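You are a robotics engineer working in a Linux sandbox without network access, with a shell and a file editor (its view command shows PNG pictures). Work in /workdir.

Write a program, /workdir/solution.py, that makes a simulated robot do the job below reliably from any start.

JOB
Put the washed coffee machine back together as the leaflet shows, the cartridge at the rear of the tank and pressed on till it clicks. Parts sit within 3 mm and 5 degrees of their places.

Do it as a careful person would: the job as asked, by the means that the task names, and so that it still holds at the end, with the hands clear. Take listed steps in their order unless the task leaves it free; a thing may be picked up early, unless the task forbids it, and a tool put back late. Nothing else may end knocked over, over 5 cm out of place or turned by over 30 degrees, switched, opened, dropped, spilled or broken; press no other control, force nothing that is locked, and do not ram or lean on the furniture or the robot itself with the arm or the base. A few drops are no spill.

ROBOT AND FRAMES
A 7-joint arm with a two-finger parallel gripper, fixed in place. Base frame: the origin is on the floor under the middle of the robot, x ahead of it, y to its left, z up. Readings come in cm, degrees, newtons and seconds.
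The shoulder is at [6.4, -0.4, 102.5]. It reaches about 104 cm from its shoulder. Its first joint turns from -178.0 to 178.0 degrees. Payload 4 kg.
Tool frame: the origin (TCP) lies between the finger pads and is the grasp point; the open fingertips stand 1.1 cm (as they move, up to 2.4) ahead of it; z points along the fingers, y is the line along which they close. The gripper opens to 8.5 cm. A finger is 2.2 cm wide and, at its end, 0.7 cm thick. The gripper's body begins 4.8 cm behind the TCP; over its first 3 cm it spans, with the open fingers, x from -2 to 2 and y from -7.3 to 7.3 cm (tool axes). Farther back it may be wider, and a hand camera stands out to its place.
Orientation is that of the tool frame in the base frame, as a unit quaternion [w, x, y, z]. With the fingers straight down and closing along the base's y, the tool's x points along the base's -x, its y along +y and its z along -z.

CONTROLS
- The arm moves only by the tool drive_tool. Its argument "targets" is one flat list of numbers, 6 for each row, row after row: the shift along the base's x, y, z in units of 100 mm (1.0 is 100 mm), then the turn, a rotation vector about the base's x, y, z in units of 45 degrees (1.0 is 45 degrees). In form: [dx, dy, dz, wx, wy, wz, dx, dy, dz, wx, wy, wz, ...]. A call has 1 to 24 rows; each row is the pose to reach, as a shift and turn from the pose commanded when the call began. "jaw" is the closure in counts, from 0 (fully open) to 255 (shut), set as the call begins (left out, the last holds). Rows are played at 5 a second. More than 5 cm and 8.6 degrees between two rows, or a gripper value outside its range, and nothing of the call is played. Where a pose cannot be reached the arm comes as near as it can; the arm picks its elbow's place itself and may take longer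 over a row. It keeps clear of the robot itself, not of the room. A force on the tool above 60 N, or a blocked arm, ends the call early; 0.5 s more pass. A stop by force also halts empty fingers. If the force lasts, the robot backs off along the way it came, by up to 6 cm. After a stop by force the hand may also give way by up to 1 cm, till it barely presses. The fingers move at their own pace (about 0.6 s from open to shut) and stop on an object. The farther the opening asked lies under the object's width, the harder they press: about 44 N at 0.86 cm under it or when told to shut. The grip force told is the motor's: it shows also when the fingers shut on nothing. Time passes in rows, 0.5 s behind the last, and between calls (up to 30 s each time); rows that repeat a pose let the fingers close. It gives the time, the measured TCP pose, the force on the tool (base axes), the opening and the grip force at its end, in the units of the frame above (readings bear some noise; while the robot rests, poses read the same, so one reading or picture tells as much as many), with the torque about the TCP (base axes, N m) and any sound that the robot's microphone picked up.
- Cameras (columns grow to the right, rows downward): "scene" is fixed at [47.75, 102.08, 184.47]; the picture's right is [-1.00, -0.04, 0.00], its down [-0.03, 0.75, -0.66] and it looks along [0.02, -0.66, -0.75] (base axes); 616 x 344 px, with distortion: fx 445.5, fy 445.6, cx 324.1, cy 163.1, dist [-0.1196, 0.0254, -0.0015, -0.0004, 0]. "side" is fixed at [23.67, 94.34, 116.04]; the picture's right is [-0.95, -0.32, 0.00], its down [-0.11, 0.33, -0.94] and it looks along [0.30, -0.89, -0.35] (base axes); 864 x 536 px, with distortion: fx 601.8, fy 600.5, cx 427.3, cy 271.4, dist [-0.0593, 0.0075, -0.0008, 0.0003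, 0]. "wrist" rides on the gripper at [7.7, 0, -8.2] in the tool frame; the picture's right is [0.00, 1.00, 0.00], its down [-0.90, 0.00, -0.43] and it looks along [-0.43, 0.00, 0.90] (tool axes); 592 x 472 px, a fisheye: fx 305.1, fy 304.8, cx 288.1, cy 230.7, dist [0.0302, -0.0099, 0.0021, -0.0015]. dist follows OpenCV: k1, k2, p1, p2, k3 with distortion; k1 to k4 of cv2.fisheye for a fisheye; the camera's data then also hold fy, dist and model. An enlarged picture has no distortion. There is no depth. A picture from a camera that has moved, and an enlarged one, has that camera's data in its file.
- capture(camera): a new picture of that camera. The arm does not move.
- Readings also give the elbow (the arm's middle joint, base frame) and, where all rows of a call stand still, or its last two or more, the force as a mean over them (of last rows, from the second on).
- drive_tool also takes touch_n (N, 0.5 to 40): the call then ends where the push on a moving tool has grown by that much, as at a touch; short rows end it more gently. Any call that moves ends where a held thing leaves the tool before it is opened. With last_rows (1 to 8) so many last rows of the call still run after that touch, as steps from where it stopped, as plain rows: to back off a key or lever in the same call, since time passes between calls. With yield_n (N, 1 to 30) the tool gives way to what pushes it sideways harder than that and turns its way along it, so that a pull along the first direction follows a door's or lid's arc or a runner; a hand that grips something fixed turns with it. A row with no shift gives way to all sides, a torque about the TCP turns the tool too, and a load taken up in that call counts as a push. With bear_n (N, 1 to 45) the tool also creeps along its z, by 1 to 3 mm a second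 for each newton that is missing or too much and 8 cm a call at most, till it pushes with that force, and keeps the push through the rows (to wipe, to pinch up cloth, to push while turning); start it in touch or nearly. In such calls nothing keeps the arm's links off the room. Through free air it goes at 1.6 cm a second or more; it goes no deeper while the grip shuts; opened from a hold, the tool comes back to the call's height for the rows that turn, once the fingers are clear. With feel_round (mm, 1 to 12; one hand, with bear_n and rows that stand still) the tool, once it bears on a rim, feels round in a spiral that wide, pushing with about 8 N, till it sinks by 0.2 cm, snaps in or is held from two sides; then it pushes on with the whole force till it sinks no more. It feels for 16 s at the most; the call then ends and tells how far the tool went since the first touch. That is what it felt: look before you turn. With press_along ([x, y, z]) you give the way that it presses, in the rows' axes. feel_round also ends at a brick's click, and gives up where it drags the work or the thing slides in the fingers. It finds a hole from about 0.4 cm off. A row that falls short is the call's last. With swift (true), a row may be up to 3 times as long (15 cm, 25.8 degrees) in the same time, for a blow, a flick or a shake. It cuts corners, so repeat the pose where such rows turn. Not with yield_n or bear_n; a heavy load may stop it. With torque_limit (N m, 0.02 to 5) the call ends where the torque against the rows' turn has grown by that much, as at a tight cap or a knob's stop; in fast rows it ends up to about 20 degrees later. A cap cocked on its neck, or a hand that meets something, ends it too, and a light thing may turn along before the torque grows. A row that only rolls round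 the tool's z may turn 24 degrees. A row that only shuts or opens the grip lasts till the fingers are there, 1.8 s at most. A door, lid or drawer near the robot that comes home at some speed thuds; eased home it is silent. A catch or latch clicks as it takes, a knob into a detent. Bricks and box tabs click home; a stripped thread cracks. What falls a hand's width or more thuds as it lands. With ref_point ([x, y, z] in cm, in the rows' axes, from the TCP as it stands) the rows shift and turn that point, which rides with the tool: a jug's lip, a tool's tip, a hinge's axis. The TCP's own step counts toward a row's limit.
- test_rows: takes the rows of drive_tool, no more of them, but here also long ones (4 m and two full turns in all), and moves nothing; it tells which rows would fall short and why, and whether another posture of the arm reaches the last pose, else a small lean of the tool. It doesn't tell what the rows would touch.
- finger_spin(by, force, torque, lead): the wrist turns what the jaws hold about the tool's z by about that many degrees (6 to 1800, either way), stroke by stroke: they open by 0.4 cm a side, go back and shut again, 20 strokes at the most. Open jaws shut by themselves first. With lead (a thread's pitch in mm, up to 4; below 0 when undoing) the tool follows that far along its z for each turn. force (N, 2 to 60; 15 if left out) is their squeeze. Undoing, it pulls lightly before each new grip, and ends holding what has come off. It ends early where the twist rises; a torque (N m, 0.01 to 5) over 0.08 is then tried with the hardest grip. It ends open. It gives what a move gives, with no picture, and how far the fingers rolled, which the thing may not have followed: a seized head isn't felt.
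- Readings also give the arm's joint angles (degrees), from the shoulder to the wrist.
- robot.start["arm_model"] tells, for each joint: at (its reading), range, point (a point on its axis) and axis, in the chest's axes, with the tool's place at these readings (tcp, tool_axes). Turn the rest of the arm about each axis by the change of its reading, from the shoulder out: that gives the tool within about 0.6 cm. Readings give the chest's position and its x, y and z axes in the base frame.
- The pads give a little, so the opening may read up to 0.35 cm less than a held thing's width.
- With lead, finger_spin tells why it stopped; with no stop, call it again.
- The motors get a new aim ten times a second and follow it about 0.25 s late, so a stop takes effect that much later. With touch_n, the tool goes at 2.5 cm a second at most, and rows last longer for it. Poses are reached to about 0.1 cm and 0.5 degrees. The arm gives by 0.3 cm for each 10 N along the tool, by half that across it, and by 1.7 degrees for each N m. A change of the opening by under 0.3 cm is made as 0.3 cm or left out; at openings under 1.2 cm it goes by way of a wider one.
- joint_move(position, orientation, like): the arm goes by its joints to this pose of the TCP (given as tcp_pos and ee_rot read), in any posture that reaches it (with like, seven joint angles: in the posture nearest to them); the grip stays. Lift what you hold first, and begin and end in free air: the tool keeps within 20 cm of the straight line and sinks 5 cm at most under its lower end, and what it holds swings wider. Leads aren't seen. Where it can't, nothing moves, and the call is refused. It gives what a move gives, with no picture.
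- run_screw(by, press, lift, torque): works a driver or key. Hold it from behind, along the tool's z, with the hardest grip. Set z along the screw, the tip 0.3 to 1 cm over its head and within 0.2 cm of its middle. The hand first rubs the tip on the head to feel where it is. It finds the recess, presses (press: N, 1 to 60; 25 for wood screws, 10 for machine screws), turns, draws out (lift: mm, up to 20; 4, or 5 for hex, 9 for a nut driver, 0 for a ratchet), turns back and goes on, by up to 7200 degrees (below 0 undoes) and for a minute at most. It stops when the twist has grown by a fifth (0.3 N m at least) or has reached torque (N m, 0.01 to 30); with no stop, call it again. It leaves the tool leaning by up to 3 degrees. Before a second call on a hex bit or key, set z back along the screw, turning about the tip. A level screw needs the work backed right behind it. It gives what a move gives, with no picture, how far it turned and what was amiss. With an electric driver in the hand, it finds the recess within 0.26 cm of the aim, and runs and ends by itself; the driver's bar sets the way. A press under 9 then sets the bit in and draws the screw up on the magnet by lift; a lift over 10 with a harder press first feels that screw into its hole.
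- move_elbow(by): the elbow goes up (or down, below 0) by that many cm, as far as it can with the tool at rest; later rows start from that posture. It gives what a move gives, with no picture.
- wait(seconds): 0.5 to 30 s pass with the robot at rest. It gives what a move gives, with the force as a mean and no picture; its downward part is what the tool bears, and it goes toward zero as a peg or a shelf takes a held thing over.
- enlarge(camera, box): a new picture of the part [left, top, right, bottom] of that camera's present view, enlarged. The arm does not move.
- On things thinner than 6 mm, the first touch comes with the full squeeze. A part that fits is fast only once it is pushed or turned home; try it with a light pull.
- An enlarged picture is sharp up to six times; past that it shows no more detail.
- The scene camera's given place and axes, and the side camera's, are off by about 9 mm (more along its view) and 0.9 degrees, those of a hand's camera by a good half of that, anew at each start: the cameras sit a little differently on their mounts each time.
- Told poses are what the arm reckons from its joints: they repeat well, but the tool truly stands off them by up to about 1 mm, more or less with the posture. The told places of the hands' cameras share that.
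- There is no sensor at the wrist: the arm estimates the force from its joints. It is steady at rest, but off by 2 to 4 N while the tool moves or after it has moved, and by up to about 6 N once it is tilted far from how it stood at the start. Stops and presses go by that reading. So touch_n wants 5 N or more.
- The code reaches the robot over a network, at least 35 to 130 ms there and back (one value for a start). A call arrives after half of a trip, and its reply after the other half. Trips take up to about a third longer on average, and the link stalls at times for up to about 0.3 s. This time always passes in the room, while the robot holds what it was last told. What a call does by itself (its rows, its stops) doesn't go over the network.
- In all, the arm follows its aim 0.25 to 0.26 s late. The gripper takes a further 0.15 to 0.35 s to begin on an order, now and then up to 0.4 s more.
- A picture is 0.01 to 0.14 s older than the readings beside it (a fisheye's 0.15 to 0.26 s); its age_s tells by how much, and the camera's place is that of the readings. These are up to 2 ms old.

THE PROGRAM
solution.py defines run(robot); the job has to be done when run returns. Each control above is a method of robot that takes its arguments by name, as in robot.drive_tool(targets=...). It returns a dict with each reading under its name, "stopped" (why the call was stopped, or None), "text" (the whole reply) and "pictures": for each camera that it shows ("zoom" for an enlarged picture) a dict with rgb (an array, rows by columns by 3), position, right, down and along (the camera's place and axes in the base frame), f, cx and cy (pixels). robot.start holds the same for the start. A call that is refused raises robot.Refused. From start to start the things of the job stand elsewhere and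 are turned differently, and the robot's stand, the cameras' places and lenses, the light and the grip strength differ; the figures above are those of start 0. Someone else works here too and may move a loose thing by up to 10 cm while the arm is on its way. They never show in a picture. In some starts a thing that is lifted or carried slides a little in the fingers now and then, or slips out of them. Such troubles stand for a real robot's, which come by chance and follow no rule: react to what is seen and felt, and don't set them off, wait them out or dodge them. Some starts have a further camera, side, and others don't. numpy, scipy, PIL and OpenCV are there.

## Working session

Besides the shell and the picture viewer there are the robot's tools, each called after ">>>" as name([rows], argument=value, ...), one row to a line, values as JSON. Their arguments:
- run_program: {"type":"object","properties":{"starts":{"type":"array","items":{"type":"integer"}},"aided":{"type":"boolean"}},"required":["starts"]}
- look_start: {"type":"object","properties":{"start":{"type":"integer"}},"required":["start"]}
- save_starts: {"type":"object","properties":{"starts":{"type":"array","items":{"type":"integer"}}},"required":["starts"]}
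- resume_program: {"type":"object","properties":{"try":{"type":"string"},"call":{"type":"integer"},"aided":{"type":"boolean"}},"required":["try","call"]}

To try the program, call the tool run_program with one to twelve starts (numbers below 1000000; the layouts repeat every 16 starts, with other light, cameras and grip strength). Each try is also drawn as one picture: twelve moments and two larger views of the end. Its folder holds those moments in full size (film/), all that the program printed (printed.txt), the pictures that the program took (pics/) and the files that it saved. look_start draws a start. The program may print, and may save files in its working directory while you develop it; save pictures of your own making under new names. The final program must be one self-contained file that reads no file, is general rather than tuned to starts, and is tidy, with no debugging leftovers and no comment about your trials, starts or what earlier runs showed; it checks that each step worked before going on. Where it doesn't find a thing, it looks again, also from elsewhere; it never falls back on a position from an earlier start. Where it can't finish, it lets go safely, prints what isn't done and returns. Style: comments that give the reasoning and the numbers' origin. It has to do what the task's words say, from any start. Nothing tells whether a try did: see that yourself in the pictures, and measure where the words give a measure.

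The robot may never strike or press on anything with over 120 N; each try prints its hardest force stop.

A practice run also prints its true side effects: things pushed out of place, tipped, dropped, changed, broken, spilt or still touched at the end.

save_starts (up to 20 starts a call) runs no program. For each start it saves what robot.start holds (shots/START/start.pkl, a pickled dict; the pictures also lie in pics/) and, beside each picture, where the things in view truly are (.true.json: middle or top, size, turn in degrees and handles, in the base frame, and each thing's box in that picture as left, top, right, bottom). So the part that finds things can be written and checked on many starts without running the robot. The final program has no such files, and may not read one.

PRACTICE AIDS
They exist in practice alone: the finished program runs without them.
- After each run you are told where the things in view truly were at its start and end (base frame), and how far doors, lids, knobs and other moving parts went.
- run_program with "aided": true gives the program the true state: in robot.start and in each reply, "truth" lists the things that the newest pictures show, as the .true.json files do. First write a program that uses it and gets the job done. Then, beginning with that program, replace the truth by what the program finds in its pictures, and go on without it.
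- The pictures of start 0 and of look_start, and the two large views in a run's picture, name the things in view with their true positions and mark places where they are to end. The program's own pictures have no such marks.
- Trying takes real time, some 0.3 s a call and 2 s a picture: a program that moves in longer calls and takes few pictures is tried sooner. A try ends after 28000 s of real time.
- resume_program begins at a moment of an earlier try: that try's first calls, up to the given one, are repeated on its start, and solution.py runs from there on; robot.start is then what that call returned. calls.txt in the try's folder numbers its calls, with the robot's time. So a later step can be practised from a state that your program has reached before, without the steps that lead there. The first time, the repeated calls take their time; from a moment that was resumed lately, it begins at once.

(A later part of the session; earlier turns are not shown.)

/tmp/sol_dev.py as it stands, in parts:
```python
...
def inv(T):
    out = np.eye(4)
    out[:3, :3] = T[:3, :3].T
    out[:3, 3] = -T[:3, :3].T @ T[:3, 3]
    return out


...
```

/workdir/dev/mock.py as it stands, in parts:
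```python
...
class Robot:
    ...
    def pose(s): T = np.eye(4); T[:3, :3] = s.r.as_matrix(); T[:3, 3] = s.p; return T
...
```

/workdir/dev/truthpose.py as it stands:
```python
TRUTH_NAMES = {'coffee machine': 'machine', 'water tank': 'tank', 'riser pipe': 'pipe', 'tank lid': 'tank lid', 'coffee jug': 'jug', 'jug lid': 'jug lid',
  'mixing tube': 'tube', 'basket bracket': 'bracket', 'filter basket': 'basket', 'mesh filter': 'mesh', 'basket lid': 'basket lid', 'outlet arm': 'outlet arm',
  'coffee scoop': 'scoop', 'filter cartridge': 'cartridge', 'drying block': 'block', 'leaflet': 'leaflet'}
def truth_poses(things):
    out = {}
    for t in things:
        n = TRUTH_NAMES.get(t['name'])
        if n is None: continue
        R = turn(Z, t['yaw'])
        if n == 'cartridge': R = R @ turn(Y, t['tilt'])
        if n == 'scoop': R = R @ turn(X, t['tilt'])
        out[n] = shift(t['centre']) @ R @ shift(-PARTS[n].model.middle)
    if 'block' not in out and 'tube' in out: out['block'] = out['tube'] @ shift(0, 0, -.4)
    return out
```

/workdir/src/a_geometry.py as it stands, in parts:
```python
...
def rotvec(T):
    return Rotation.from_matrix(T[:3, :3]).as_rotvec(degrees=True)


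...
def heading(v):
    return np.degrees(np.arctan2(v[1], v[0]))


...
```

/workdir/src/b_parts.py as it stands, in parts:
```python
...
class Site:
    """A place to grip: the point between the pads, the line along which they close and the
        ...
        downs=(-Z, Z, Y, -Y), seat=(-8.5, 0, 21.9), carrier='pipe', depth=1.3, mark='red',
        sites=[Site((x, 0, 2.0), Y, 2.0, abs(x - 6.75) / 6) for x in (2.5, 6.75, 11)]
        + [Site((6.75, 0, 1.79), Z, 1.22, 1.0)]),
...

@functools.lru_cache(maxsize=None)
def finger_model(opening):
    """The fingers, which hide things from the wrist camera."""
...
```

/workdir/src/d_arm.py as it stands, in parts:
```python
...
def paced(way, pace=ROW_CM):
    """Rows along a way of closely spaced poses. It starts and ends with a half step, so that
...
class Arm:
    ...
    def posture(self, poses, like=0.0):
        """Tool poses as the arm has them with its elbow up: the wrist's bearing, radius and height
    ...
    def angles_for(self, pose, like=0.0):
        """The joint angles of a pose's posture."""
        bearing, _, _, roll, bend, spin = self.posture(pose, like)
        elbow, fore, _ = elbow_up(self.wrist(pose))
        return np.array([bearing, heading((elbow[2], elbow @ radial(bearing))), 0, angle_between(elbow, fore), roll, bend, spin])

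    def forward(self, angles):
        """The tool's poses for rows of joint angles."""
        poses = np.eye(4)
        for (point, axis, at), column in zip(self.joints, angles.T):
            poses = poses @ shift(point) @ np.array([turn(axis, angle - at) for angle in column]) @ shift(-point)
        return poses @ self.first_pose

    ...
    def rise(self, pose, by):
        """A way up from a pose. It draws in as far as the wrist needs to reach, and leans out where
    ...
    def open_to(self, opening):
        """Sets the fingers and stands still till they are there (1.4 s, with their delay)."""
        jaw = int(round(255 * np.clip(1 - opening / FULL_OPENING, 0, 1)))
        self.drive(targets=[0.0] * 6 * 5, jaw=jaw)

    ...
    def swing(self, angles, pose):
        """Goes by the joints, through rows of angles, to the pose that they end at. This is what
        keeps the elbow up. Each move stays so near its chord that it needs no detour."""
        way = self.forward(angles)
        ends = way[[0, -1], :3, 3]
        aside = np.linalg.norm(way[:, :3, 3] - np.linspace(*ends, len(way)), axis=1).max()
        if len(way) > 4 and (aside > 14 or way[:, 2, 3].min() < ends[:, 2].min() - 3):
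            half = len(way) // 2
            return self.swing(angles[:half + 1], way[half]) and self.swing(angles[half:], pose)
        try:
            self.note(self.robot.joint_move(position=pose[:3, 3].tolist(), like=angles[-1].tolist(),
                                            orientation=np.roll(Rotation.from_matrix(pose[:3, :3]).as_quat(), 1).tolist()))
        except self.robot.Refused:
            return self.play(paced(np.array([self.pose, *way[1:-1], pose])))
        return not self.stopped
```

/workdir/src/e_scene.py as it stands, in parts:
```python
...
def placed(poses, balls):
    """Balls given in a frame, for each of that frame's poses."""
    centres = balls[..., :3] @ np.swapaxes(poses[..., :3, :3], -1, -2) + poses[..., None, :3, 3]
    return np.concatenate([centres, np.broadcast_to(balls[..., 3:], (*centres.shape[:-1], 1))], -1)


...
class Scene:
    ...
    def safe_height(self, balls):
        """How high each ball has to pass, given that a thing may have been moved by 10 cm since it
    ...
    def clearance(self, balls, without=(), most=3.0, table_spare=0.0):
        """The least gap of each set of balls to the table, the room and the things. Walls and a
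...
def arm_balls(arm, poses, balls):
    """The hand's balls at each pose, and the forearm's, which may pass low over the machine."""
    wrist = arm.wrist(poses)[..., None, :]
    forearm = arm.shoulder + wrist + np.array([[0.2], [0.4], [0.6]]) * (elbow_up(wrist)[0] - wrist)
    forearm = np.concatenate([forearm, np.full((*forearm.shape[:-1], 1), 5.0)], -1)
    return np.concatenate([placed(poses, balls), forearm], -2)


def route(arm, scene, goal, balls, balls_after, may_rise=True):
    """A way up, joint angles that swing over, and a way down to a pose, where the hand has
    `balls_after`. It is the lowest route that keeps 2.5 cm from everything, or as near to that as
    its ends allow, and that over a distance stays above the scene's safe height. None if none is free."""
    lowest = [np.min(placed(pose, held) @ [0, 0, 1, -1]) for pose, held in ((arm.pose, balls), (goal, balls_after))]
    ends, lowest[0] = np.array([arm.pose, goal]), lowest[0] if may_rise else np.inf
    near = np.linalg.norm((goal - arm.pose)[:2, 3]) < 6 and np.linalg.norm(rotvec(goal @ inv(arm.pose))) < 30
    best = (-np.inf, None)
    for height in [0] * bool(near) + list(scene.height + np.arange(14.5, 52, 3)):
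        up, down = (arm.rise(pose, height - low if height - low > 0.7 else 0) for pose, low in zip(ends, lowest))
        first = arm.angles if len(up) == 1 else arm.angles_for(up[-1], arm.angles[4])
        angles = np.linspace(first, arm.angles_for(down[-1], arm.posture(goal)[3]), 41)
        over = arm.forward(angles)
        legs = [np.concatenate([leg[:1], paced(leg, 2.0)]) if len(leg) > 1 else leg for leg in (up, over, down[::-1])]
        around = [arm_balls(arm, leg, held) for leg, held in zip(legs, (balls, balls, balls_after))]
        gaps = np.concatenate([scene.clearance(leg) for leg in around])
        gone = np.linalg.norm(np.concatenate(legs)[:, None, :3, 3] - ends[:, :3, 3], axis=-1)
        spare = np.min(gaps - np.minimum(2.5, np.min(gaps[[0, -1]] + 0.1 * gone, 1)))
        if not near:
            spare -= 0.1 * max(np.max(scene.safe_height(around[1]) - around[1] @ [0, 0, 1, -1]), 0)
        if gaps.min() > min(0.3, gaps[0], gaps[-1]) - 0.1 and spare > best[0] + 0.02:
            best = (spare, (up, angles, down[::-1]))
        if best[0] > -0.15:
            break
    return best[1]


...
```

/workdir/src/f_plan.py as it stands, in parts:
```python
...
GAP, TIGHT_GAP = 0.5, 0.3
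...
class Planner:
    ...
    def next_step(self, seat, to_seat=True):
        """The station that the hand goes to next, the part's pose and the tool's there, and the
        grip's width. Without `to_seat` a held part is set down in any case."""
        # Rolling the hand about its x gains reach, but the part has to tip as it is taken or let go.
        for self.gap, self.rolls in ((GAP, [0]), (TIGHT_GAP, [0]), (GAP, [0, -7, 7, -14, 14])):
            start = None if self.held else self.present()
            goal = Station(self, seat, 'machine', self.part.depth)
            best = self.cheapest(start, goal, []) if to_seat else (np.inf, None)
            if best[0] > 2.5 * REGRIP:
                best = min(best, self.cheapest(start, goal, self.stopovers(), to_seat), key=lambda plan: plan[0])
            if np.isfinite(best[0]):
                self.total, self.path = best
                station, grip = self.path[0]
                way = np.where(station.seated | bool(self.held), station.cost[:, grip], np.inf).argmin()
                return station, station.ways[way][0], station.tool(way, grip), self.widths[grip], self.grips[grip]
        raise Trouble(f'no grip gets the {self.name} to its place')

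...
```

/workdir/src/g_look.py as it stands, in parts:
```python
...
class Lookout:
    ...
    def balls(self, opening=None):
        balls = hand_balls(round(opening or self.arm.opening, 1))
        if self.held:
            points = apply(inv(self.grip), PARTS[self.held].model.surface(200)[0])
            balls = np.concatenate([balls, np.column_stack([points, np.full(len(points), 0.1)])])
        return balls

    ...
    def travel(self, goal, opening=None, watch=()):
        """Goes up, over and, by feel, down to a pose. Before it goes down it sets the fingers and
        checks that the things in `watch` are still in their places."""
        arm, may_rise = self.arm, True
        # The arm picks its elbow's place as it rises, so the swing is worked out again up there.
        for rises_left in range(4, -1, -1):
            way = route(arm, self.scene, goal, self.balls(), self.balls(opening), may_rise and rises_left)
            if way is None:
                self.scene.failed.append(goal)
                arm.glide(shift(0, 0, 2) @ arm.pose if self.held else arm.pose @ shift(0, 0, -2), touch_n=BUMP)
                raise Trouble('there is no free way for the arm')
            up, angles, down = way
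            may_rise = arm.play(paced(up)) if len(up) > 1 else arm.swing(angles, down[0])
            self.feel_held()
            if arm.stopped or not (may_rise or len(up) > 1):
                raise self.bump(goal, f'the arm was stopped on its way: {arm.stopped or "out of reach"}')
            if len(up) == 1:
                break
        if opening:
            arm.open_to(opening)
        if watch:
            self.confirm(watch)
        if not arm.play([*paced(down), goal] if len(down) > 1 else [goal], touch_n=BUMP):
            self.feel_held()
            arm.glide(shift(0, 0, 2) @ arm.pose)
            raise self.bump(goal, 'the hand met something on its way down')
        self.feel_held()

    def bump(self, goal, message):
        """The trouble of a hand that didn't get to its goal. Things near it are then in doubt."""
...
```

```bash
cd /workdir && python3 - <<'E'
import re
p='src/e_scene.py'; s=open(p).read()
a=s.index('def route('); b=s.index('@functools.lru_cache(maxsize=None)\ndef sight_frames')
s=s[:a]+'''def route(arm, scene, goal, hands, may_rise=True):
    """A way up, joint angles that swing over, and a way down to a pose. `hands` are the hand's
    balls as its fingers move, which they do before it goes down. It is the lowest route that keeps
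    2.5 cm from everything, or as near to that as its ends allow, and that over a distance stays
    above the scene's safe height. None if none is free."""
    ends, held = np.array([arm.pose, goal]), [hands[0], hands[0], np.concatenate(hands), hands[-1]]
    lowest = [np.min(placed(pose, balls) @ [0, 0, 1, -1]) for pose, balls in zip(ends, held[1:])]
    lowest[0] = lowest[0] if may_rise else np.inf
    near = np.linalg.norm((goal - arm.pose)[:2, 3]) < 6 and np.linalg.norm(rotvec(goal @ inv(arm.pose))) < 30
    heights, best = [0] * bool(near) + list(scene.height + np.arange(14.5, 52, 3)), (-np.inf, None)
    for detour, height in itertools.product((False, True), heights):
        up, down = (arm.rise(pose, height - low if height - low > 0.7 else 0) for pose, low in zip(ends, lowest))
        first = arm.angles if len(up) == 1 else arm.angles_for(up[-1], arm.angles[4])
        last = arm.angles_for(down[-1], arm.posture(goal)[3])
        between = (first + last) / 2
        if detour:
            # A hand that swings out too far near an end of the table does that over its middle.
            between[0] = heading(scene.table[:3, 3] - arm.shoulder)
        angles = np.concatenate([np.linspace(first, between, 21), np.linspace(between, last, 21)[1:]])
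        legs = [np.concatenate([leg[:1], paced(leg, 2.0)]) if len(leg) > 1 else leg
                for leg in (up, arm.forward(angles), down[-1:], down[::-1])]
        around = [arm_balls(arm, leg, balls) for leg, balls in zip(legs, held)]
        gaps = np.concatenate([scene.clearance(leg) for leg in around])
        gone = np.linalg.norm(np.concatenate(legs)[:, None, :3, 3] - ends[:, :3, 3], axis=-1)
        spare = np.min(gaps - np.minimum(2.5, np.min(gaps[[0, -1]] + 0.1 * gone, 1)))
        if not near:
            spare -= 0.1 * max(0, *[np.max(scene.safe_height(leg) - leg @ [0, 0, 1, -1]) for leg in around[1:3]])
        if gaps.min() > min(0.3, gaps[0], gaps[-1]) - 0.1 and spare - 0.5 * detour > best[0] + 0.02:
            best = (spare - 0.5 * detour, (up, angles, down[::-1]))
        if best[0] > -0.15 - 0.5 * detour:
            break
    return best[1]


'''+s[b:]
open(p,'w').write(s)

p='src/d_arm.py'; s=open(p).read()
s=s.replace('''        if len(way) > 4 and (aside > 14 or way[:, 2, 3].min() < ends[:, 2].min() - 3):''','''        bent = np.abs(angles - np.linspace(*angles[[0, -1]], len(way))).max() > 2
        if len(way) > 4 and (bent or aside > 14 or way[:, 2, 3].min() < ends[:, 2].min() - 3):''')
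open(p,'w').write(s)

p='src/g_look.py'; s=open(p).read()
s=s.replace('''        arm, may_rise = self.arm, True
''','''        arm, may_rise = self.arm, True
        hands = [self.balls(width) for width in (np.linspace(arm.opening, opening, 4) if opening else [None])]
''')
s=s.replace("route(arm, self.scene, goal, self.balls(), self.balls(opening), may_rise and rises_left)","route(arm, self.scene, goal, hands, may_rise and rises_left)")
s=s.replace('''        if opening:
            arm.open_to(opening)
''','''        if opening:
            arm.open_to(opening)
            if arm.opening > opening + 0.4:
                arm.open_to(arm.opening + 1)
                raise self.bump(goal, 'there is something between the fingers')
''')
open(p,'w').write(s)
p='src/b_parts.py'; s=open(p).read()
s=s.replace("Site((x, 0, 2.0), Y, 2.0, abs(x - 6.75) / 6)","Site((x, 0, 2.0), Y, 2.2, abs(x - 6.75) / 6)")
open(p,'w').write(s)
E
./dv && python3 dev/mock.py 1 2>&1 | tail -5; W=200 ./lg 015_start3 252 312 'fit |view|> |travel|< settle'
```

```text
2268 lines
[482] The coffee machine is together again.
[482] 
[482] calls 482 time 772.9 cpu 49
1 calls 334 pics 148 sim 773 real 46
[ 252 540.4] . drive 8 {'touch_n': 12.0} [67.11 31.11 95.85] F [0.8 0.2 0.9] w 3.84 q [ 22 59 1 28 -13 91 -63] 
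[ 253 540.4] < refit_held 0.7019578220237906 bracket: d[ 0.04 -0.01 -0.02] yaw 0.3 tilt 6.9/7 (0.1s)
[ 253 540.4] < line_up None bracket: d[ 0.04 -0.01 -0.02] yaw 0.3 tilt 6.9/7; machine: d[ 0.08 -0.09 -0. ] yaw 0.4 tilt 0.0/0 (1.2s)
[ 254 542.9] . drive 3 [67.11 31.08 95.72] F [1.1 0.1 0.9] w 3.84 q [ 22 59 1 28 -13 91 -63] 
[ 255 545.1] . drive 22 {'touch_n': 7.0} [67.08 31.17 94.78] F [-0.2 -1.7 2.4] w 3.84 q [ 22 58 1 31 -12 89 -63] TOUCH@9
[ 256 549.5] . drive 8 {'bear_n': 9, 'press_along': [0, 0, -1], 'feel_round': 4} [66.92 30.99 93.93] F [-0.69 -1.79 7.31] w 3.84 q [ 22 57 1 35 -12 85 -61] stopped in row 8: it sank and bears again, o
[ 257 566.7] . drive 8 {'bear_n': 9, 'press_along': [0, 0, -1], 'feel_round': 7} [66.88 31.14 93.63] F [ 0.84 -0.39 7.79] w 3.88 q [ 22 58 1 33 -12 87 -61] 
[ 257 566.7] < lower 2.0784519857767236 (0.0s)
[ 258 568.5] . drive 5 {'touch_n': 20} [67.28 30.81 95.22] F [-1.2 1.2 -0.1] w 3.88 q [ 22 58 1 31 -12 89 -62] 
[ 258 568.5] <! put Trouble('the bracket stops 2.1 cm short')
[ 258 568.5] PRINT Trying again: the bracket stops 2.1 cm short.
[ 258 568.5] < next_step machine[12r7 c3.6] grips [-0.07 -0. 1.31]a-90w3.8/c0.0 (3.0s)
[ 259 572.4] . joint 0 [67.1 31.17 95.78] F [ 0.8 -0.8 0.2] w 3.88 q [ 22 58 1 29 -12 91 -63] 
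[ 261 574.3] . drive 1 {'touch_n': 12.0} [67.07 31.05 95.77] F [ 0.9 -0.2 0.4] w 3.88 q [ 22 58 1 29 -12 91 -63] 
[ 262 574.3] < refit_held 0.706375191959748 bracket: d[ 0.07 -0.04 -0.01] yaw -0.2 tilt 6.1/5 (0.2s)
[ 262 574.3] < line_up None bracket: d[ 0.07 -0.04 -0.01] yaw -0.2 tilt 6.1/5; machine: d[ 0.1 -0.1 -0. ] yaw 0.3 tilt 0.0/0 (1.2s)
[ 263 576.7] . drive 3 [67.09 31.23 95.61] F [ 0.2 0.3 -1. ] w 3.88 q [ 22 58 1 30 -13 90 -62] 
[ 264 579.0] . drive 22 {'touch_n': 7.0} [66.93 31.18 94.61] F [-0.4 0. -0.5] w 3.88 q [ 22 57 1 34 -13 86 -62] TOUCH@8
[ 265 581.7] . drive 8 {'bear_n': 9, 'press_along': [0, 0, -1], 'feel_round': 4} [66.91 31.15 93.64] F [-1.22 -0.75 4.66] w 3.88 q [ 22 59 1 32 -12 88 -61] stopped in row 8: it sank and bears again, o
[ 266 589.3] . drive 8 {'bear_n': 9, 'press_along': [0, 0, -1], 'feel_round': 7} [67.06 31.27 92.93] F [-0.58 0.19 7.93] w 3.88 q [ 23 63 2 24 -12 94 -63] stopped in row 8: it sank and bears again, or
[ 266 589.3] < lower 1.4582132465721145 (0.0s)
[ 267 591.2] . drive 5 {'touch_n': 20} [66.96 31.2 95.71] F [ 0.3 0.4 -1.1] w 3.88 q [ 22 57 1 32 -12 88 -62] 
[ 267 591.2] <! put Trouble('the bracket stops 1.5 cm short')
[ 267 591.2] PRINT Trying again: the bracket stops 1.5 cm short.
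[ 267 591.2] < next_step t[9 c0.0] t[10 c0.0] machine[12r7 c3.7] grips [-0.23 0.01 1.23]a-90w3.8/c0.0 [-0.14 0. 1.31]a-90w3.8/c0.3 (3.1s)
[ 268 595.9] . drive 4 [ 65.17 30.43 104.48] F [-0.6 0.9 -1.3] w 3.88 q [ 22 55 1 19 -13 103 -65] 
[ 269 599.4] . joint 0 [ 35.68 49.15 101.12] F [ 1.4 -0.1 -1.4] w 3.88 q [ 57 47 -1 42 -2 100 -12] 
[ 270 609.1] . drive 8 {'touch_n': 12.0} [35.72 49.07 78.62] F [-0.8 0.6 -0.2] w 3.88 q [ 57 57 -2 64 -1 68 -12] 
[ 271 609.1] < refit_held 0.7809653477519521 bracket: d[ 0.05 0.04 -0. ] yaw 0.1 tilt 0.6/1 (0.1s)
[ 271 609.1] < line_up None bracket: d[ 0.05 0.04 -0. ] yaw 0.1 tilt 0.6/1; machine: d[ 0.1 -0.1 -0. ] yaw 0.3 tilt 0.0/0 (0.1s)
[ 272 610.5] . drive 3 [35.82 49.14 78.79] F [-0.3 1.1 -1.5] w 3.88 q [ 56 57 -2 64 -1 68 -12] 
[ 273 612.8] . drive 10 {'touch_n': 7.0} [35.69 49.08 77.53] F [ 0.1 -0.5 0.8] w 3.88 q [ 56 58 -2 64 -1 67 -12] TOUCH@9
[ 273 612.8] < lower 0 (0.0s)
[ 274 614.8] . drive 5 {'jaw': 108} [35.69 49.08 77.53] F [ 0.07 -0.41 0.17] w 4.93 q [ 56 58 -2 64 -1 67 -12] 
[ 275 617.1] . drive 9 [36.5 49.68 83.45] F [-0.5 0.7 0.1] w 4.93 q [ 56 55 -2 59 -1 75 -12] 
[ 275 617.1] < put bracket: d[ 0.06 0.08 -1.11] yaw 0.0 tilt 0.0/1; machine: d[ 0.1 -0.1 -0. ] yaw 0.3 tilt 0.0/0 (3.3s)
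[ 275 617.1] < next_step t[10 c0.0] machine[12r7 c3.7] grips [-0.14 0. 1.31]a-90w3.8/c0.3 (2.9s)
[ 276 620.9] . joint 0 [36.51 49.92 83.48] F [ 1.1 -0.4 -1. ] w 4.93 q [ 56 56 -2 57 -1 77 -12] 
[ 277 622.5] . drive 5 {'jaw': 111} [36.51 49.92 83.51] F [ 1.2 -0.46 -1.03] w 4.93 q [ 56 56 -2 57 -1 76 -12] 
[ 279 623.4] . drive 1 {'touch_n': 12.0} [36.54 50.05 83.41] F [ 0.2 0.7 -0.3] w 4.93 q [ 57 56 -2 56 -1 77 -13] 
[ 281 626.6] . drive 12 {'touch_n': 7.0} [36.05 49.46 80.01] F [ 0.3 -0.7 1.5] w 4.93 q [ 57 57 -2 60 -1 72 -12] 
[ 283 629.3] . drive 10 {'touch_n': 7.0} [35.75 49.12 77.62] F [ 0.4 2.3 -0.9] w 4.93 q [ 57 58 -2 63 -1 68 -12] 
[ 284 631.3] . drive 5 {'jaw': 176} [35.75 49.12 77.63] F [ 0.53 2.25 -0.8 ] w 3.88 q [ 57 58 -2 63 -1 68 -12] 
[ 285 632.6] . drive 4 [35.74 49.13 78.86] F [ 1. 0.9 -2.4] w 3.88 q [ 57 57 -2 63 -1 69 -12] 
[ 286 632.6] < refit_held 0.7788706191203524 bracket: d[-0.01 0.07 0.06] yaw 0.5 tilt 0.3/0 (0.0s)
[ 286 632.6] < take bracket: d[-0.01 0.07 0.06] yaw 0.5 tilt 0.3/0; machine: d[ 0.1 -0.1 -0. ] yaw 0.3 tilt 0.0/0 (3.3s)
[ 286 632.6] < next_step machine[12r7 c3.7] grips [-0.16 -0.01 1.35]a-90w3.9/c0.0 (2.5s)
[ 287 638.3] . drive 11 [ 36.15 50.07 115.81] F [-0.4 0.8 -0.3] w 3.88 q [ 57 44 -2 20 -1 114 -14] 
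[ 288 642.7] . joint 0 [ 57.59 27.42 116.75] F [ 0.3 0.1 -0.4] w 3.88 q [ 22 43 0 20 -13 114 -69] 
[ 290 653.3] . drive 8 {'touch_n': 12.0} [67.08 31.15 95.73] F [ 0. -0.1 -1. ] w 3.84 q [ 22 59 1 29 -12 91 -63] 
[ 291 653.3] < refit_held 0.6938102345049206 bracket: d[ 0.08 -0.04 0.04] yaw 0.2 tilt 7.0/7 (0.1s)
[ 291 653.3] < line_up None bracket: d[ 0.08 -0.04 0.04] yaw 0.2 tilt 7.0/7; machine: d[ 0.08 -0.1 -0. ] yaw 0.4 tilt 0.0/0 (0.9s)
[ 292 655.5] . drive 3 [67.08 31.15 95.73] F [ 0.9 0.3 -0.1] w 3.84 q [ 22 59 1 27 -13 92 -64] 
[ 293 657.6] . drive 22 {'touch_n': 7.0} [66.99 31.18 94.74] F [-0.7 -0.1 1.1] w 3.84 q [ 22 58 1 32 -12 88 -63] TOUCH@8
[ 294 660.7] . drive 8 {'bear_n': 9, 'press_along': [0, 0, -1], 'feel_round': 4} [66.91 31.11 93.81] F [-1. -0.39 5.98] w 3.88 q [ 22 59 1 31 -12 89 -62] stopped in row 8: it sank and bears again, or 
[ 295 675.5] . drive 8 {'bear_n': 9, 'press_along': [0, 0, -1], 'feel_round': 7} [67.04 31.07 92.94] F [0.28 1.6 8.06] w 3.91 q [ 22 62 1 26 -12 92 -63] stopped in row 8: it sank and bears again, or i
[ 295 675.5] < lower 1.3574715515450464 (0.0s)
[ 296 677.5] . drive 5 {'touch_n': 20} [67.06 31.2 95.9 ] F [-0.9 1.4 -1.5] w 3.88 q [ 22 58 1 28 -12 91 -63] 
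[ 296 677.5] <! put Trouble('the bracket stops 1.4 cm short')
[ 296 677.5] PRINT Trying again: the bracket stops 1.4 cm short.
[ 296 677.5] < next_step machine[12r7 c3.8] grips [-0.18 0. 1.35]a-90w3.9/c0.0 (2.5s)
[ 297 680.8] . joint 0 [67.05 31.21 95.73] F [-1.1 1.3 -0.4] w 3.88 q [ 22 58 1 29 -12 91 -63] 
[ 299 682.5] . drive 1 {'touch_n': 12.0} [67.03 31.2 95.85] F [-0.7 1.1 0.1] w 3.88 q [ 22 58 1 28 -12 91 -63] 
[ 300 682.5] < refit_held 0.6787889671389603 bracket: d[-0.01 -0.12 0.01] yaw -0.0 tilt 6.7/5 (0.1s)
[ 300 682.5] < line_up None bracket: d[-0.01 -0.12 0.01] yaw -0.0 tilt 6.7/5; machine: d[ 0.03 -0.06 -0. ] yaw 0.6 tilt 0.0/0 (1.0s)
[ 301 684.7] . drive 3 [66.99 31.02 95.68] F [-1.5 1.2 0.4] w 3.88 q [ 22 58 1 30 -12 90 -64] 
[ 302 687.2] . drive 22 {'touch_n': 7.0} [66.95 30.95 94.33] F [ 0. -2.5 -1.2] w 3.88 q [ 22 58 1 32 -12 88 -63] TOUCH@10
[ 303 698.1] . drive 8 {'bear_n': 9, 'press_along': [0, 0, -1], 'feel_round': 4} [67.03 31.09 91.58] F [ 0.3 -0.53 7.6 ] w 3.91 q [ 23 62 2 28 -12 91 -64] stopped in row 8: it sank and bears again, or
[ 303 698.1] < lower 0 (0.0s)
[ 304 700.1] . drive 5 {'jaw': 117} [67.04 31.09 91.59] F [1.05 1.16 0.96] w 4.56 q [ 23 62 2 28 -12 91 -64] 
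[ 305 701.9] . drive 6 [67.26 30.62 94.47] F [-0.3 0.3 0.3] w 4.56 q [ 22 63 2 21 -12 97 -65] 
[ 305 701.9] < put bracket: d[-0.03 -0.28 -4.31] yaw 0.6 tilt 0.0/5; machine: d[ 0.03 -0.06 -0. ] yaw 0.6 tilt 0.0/0 (4.3s)
[ 306 701.9] < measure (np.float64(0.7146406957645823), np.True_) bracket: d[ 0.06 -0.03 -0. ] yaw 0.4 tilt 1.4/1 (0.3s)
[ 306 701.9] < sits True bracket: d[ 0.06 -0.03 -0. ] yaw 0.4 tilt 1.4/1 (0.4s)
[ 306 701.9] < next_step t[10 c0.0] machine[10 c0.0] grips [3.86 0. 3.53]a0w0.5/c0.0 (0.1s)
[ 307 704.3] . drive 4 [ 64.24 29.38 103.12] F [-0.2 1.3 -1.1] w 4.56 q [ 22 56 2 20 -12 105 -67] 
[ 308 707.5] . joint 0 [66.44 -6.82 91.17] F [ 0.4 1.9 -0.7] w 4.56 q [ -6 40 2 74 -2 56 -86] 
[ 309 709.5] . drive 5 {'jaw': 213} [66.44 -6.82 91.19] F [ 0.66 1.61 -0.54] w 1.36 q [ -6 40 2 74 -2 56 -86] 
[ 311 712.6] . drive 4 {'touch_n': 12.0} [66.55 -6.88 85.79] F [ 0.6 1.3 -0.7] w 1.36 q [ -6 44 2 78 -3 49 -85] 
```

```bash
cd /workdir && python3 - <<'E'
p='src/f_plan.py'; s=open(p).read()
s=s.replace("((GAP, [0]), (TIGHT_GAP, [0]), (GAP, [0, -7, 7, -14, 14]))","((GAP, [0]), (TIGHT_GAP, [0, -2, 2]), (GAP, [0, -4, 4, -8, 8, -14, 14]))")
open(p,'w').write(s)
E
cd dev && python3 t_plan.py 3 6 | cut -c1-170 && cd .. && ./dv && python3 dev/mock.py 3 2>&1 | tail -5
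```

```text
{'tank': 2880, 'cartridge': 2358, 'pipe': 1926, 'tank lid': 926, 'jug': 2638, 'jug lid': 1124, 'tube': 1162, 'bracket': 2978, 'basket': 158, 'mesh': 1002, 'basket lid': 8
===== 3 []
  tank          0.1  0.0s t[10 c0.0] machine[10 c0.0] grips z7.2a0w5.8/c0.0
  cartridge     8.9  6.2s t[0 c0.0] t[6 c0.4] t[50 c1.3] machine[40 c2.2] grips z8.1a90w1.3/c0.7 z7.7a90w1.3/c1.3
  pipe          0.6  0.2s block[20 c0.1] machine[20 c0.4] grips z10.2a90w1.2/c0.1
  tank lid      0.5  0.0s t[10 c0.0] machine[10 c0.2] grips z1.7a180w1.2/c0.3
  jug           2.3  0.1s t[20 c1.3] machine[20 c0.4] grips z6.4a-60w7.5/c0.6
  jug lid       3.3  0.2s t[50 c1.1] machine[50 c0.9] grips z2.3a90w3.2/c1.3
  tube          1.9  0.6s block[20 c0.1] machine[20f1.0 c1.5] grips z7.9a90w2.2/c0.3
  bracket       3.0  0.1s t[10 c0.0] machine[10 c2.3] grips z1.7a-90w3.8/c0.7
  basket        0.1  0.2s t[10 c0.0] machine[10 c0.0] grips z4.0a0w0.5/c0.0
  mesh          0.4  0.3s t[20 c0.1] machine[20 c0.2] grips z3.5a90w1.4/c0.1
  basket lid    0.6  0.1s t[30 c0.3] machine[30 c0.2] grips z2.3a90w2.4/c0.1
  scoop        12.3  2.0s t[40 c2.5] block[50f1.0 c1.6] block[0 c0.0] machine[0f2.0 c2.7] grips z4.1a0w0.8/c1.8 z8.7a-90w1.8/c0.7
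  outlet arm    1.3  0.0s t[30 c0.3] machine[30 c0.6] grips z1.7a90w2.2/c0.3
===== 6 []
  tank          3.1  0.0s t[30 c0.3] machine[30 c0.4] grips z7.8a-90w0.2/c2.5
  cartridge    10.1  5.7s t[15 c0.7] t[90 c3.9] t[10 c0.0] machine[10 c1.1] grips z8.7a90w1.3/c1.3 z7.3a90w1.3/c0.1
  pipe          0.4  0.2s block[10 c0.0] machine[10 c0.3] grips z10.2a90w1.2/c0.1
  tank lid      1.3  0.0s t[30 c0.2] machine[30 c0.3] grips z2.0a180w1.2/c0.7
  jug           0.7  0.0s t[10 c0.2] machine[10 c0.0] grips z6.4a-75w7.5/c0.4
  jug lid       1.2  0.3s t[10 c0.3] machine[10 c0.2] grips z1.8a90w3.2/c0.7
  tube          1.3  1.4s block[0 c0.0] machine[0f1.0 c1.0] grips z7.9a90w2.2/c0.3
  bracket       1.2  0.0s t[0 c0.0] machine[0 c1.1] grips z1.1a90w3.8/c0.1
  basket        0.1  0.2s t[10 c0.0] machine[10 c0.0] grips z4.0a0w0.5/c0.0
  mesh          0.2  0.3s t[10 c0.0] machine[10 c0.0] grips z3.5a90w1.4/c0.1
  basket lid    0.1  0.3s t[0 c0.0] machine[0 c0.1] grips z1.5a90w2.4/c0.0
  scoop        12.7  2.0s t[40 c2.5] block[50f1.0 c1.5] block[0 c0.0] machine[0f2.0 c3.2] grips z4.1a0w0.8/c1.8 z8.7a-90w1.8/c0.7
  outlet arm    0.4  0.0s t[0 c0.1] machine[0 c0.2] grips z1.1a90w2.2/c0.1
2268 lines
[435] The coffee machine is together again.
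[435] 
[435] calls 435 time 684.3000000000001 cpu 39
3 calls 299 pics 136 sim 684 real 36
```

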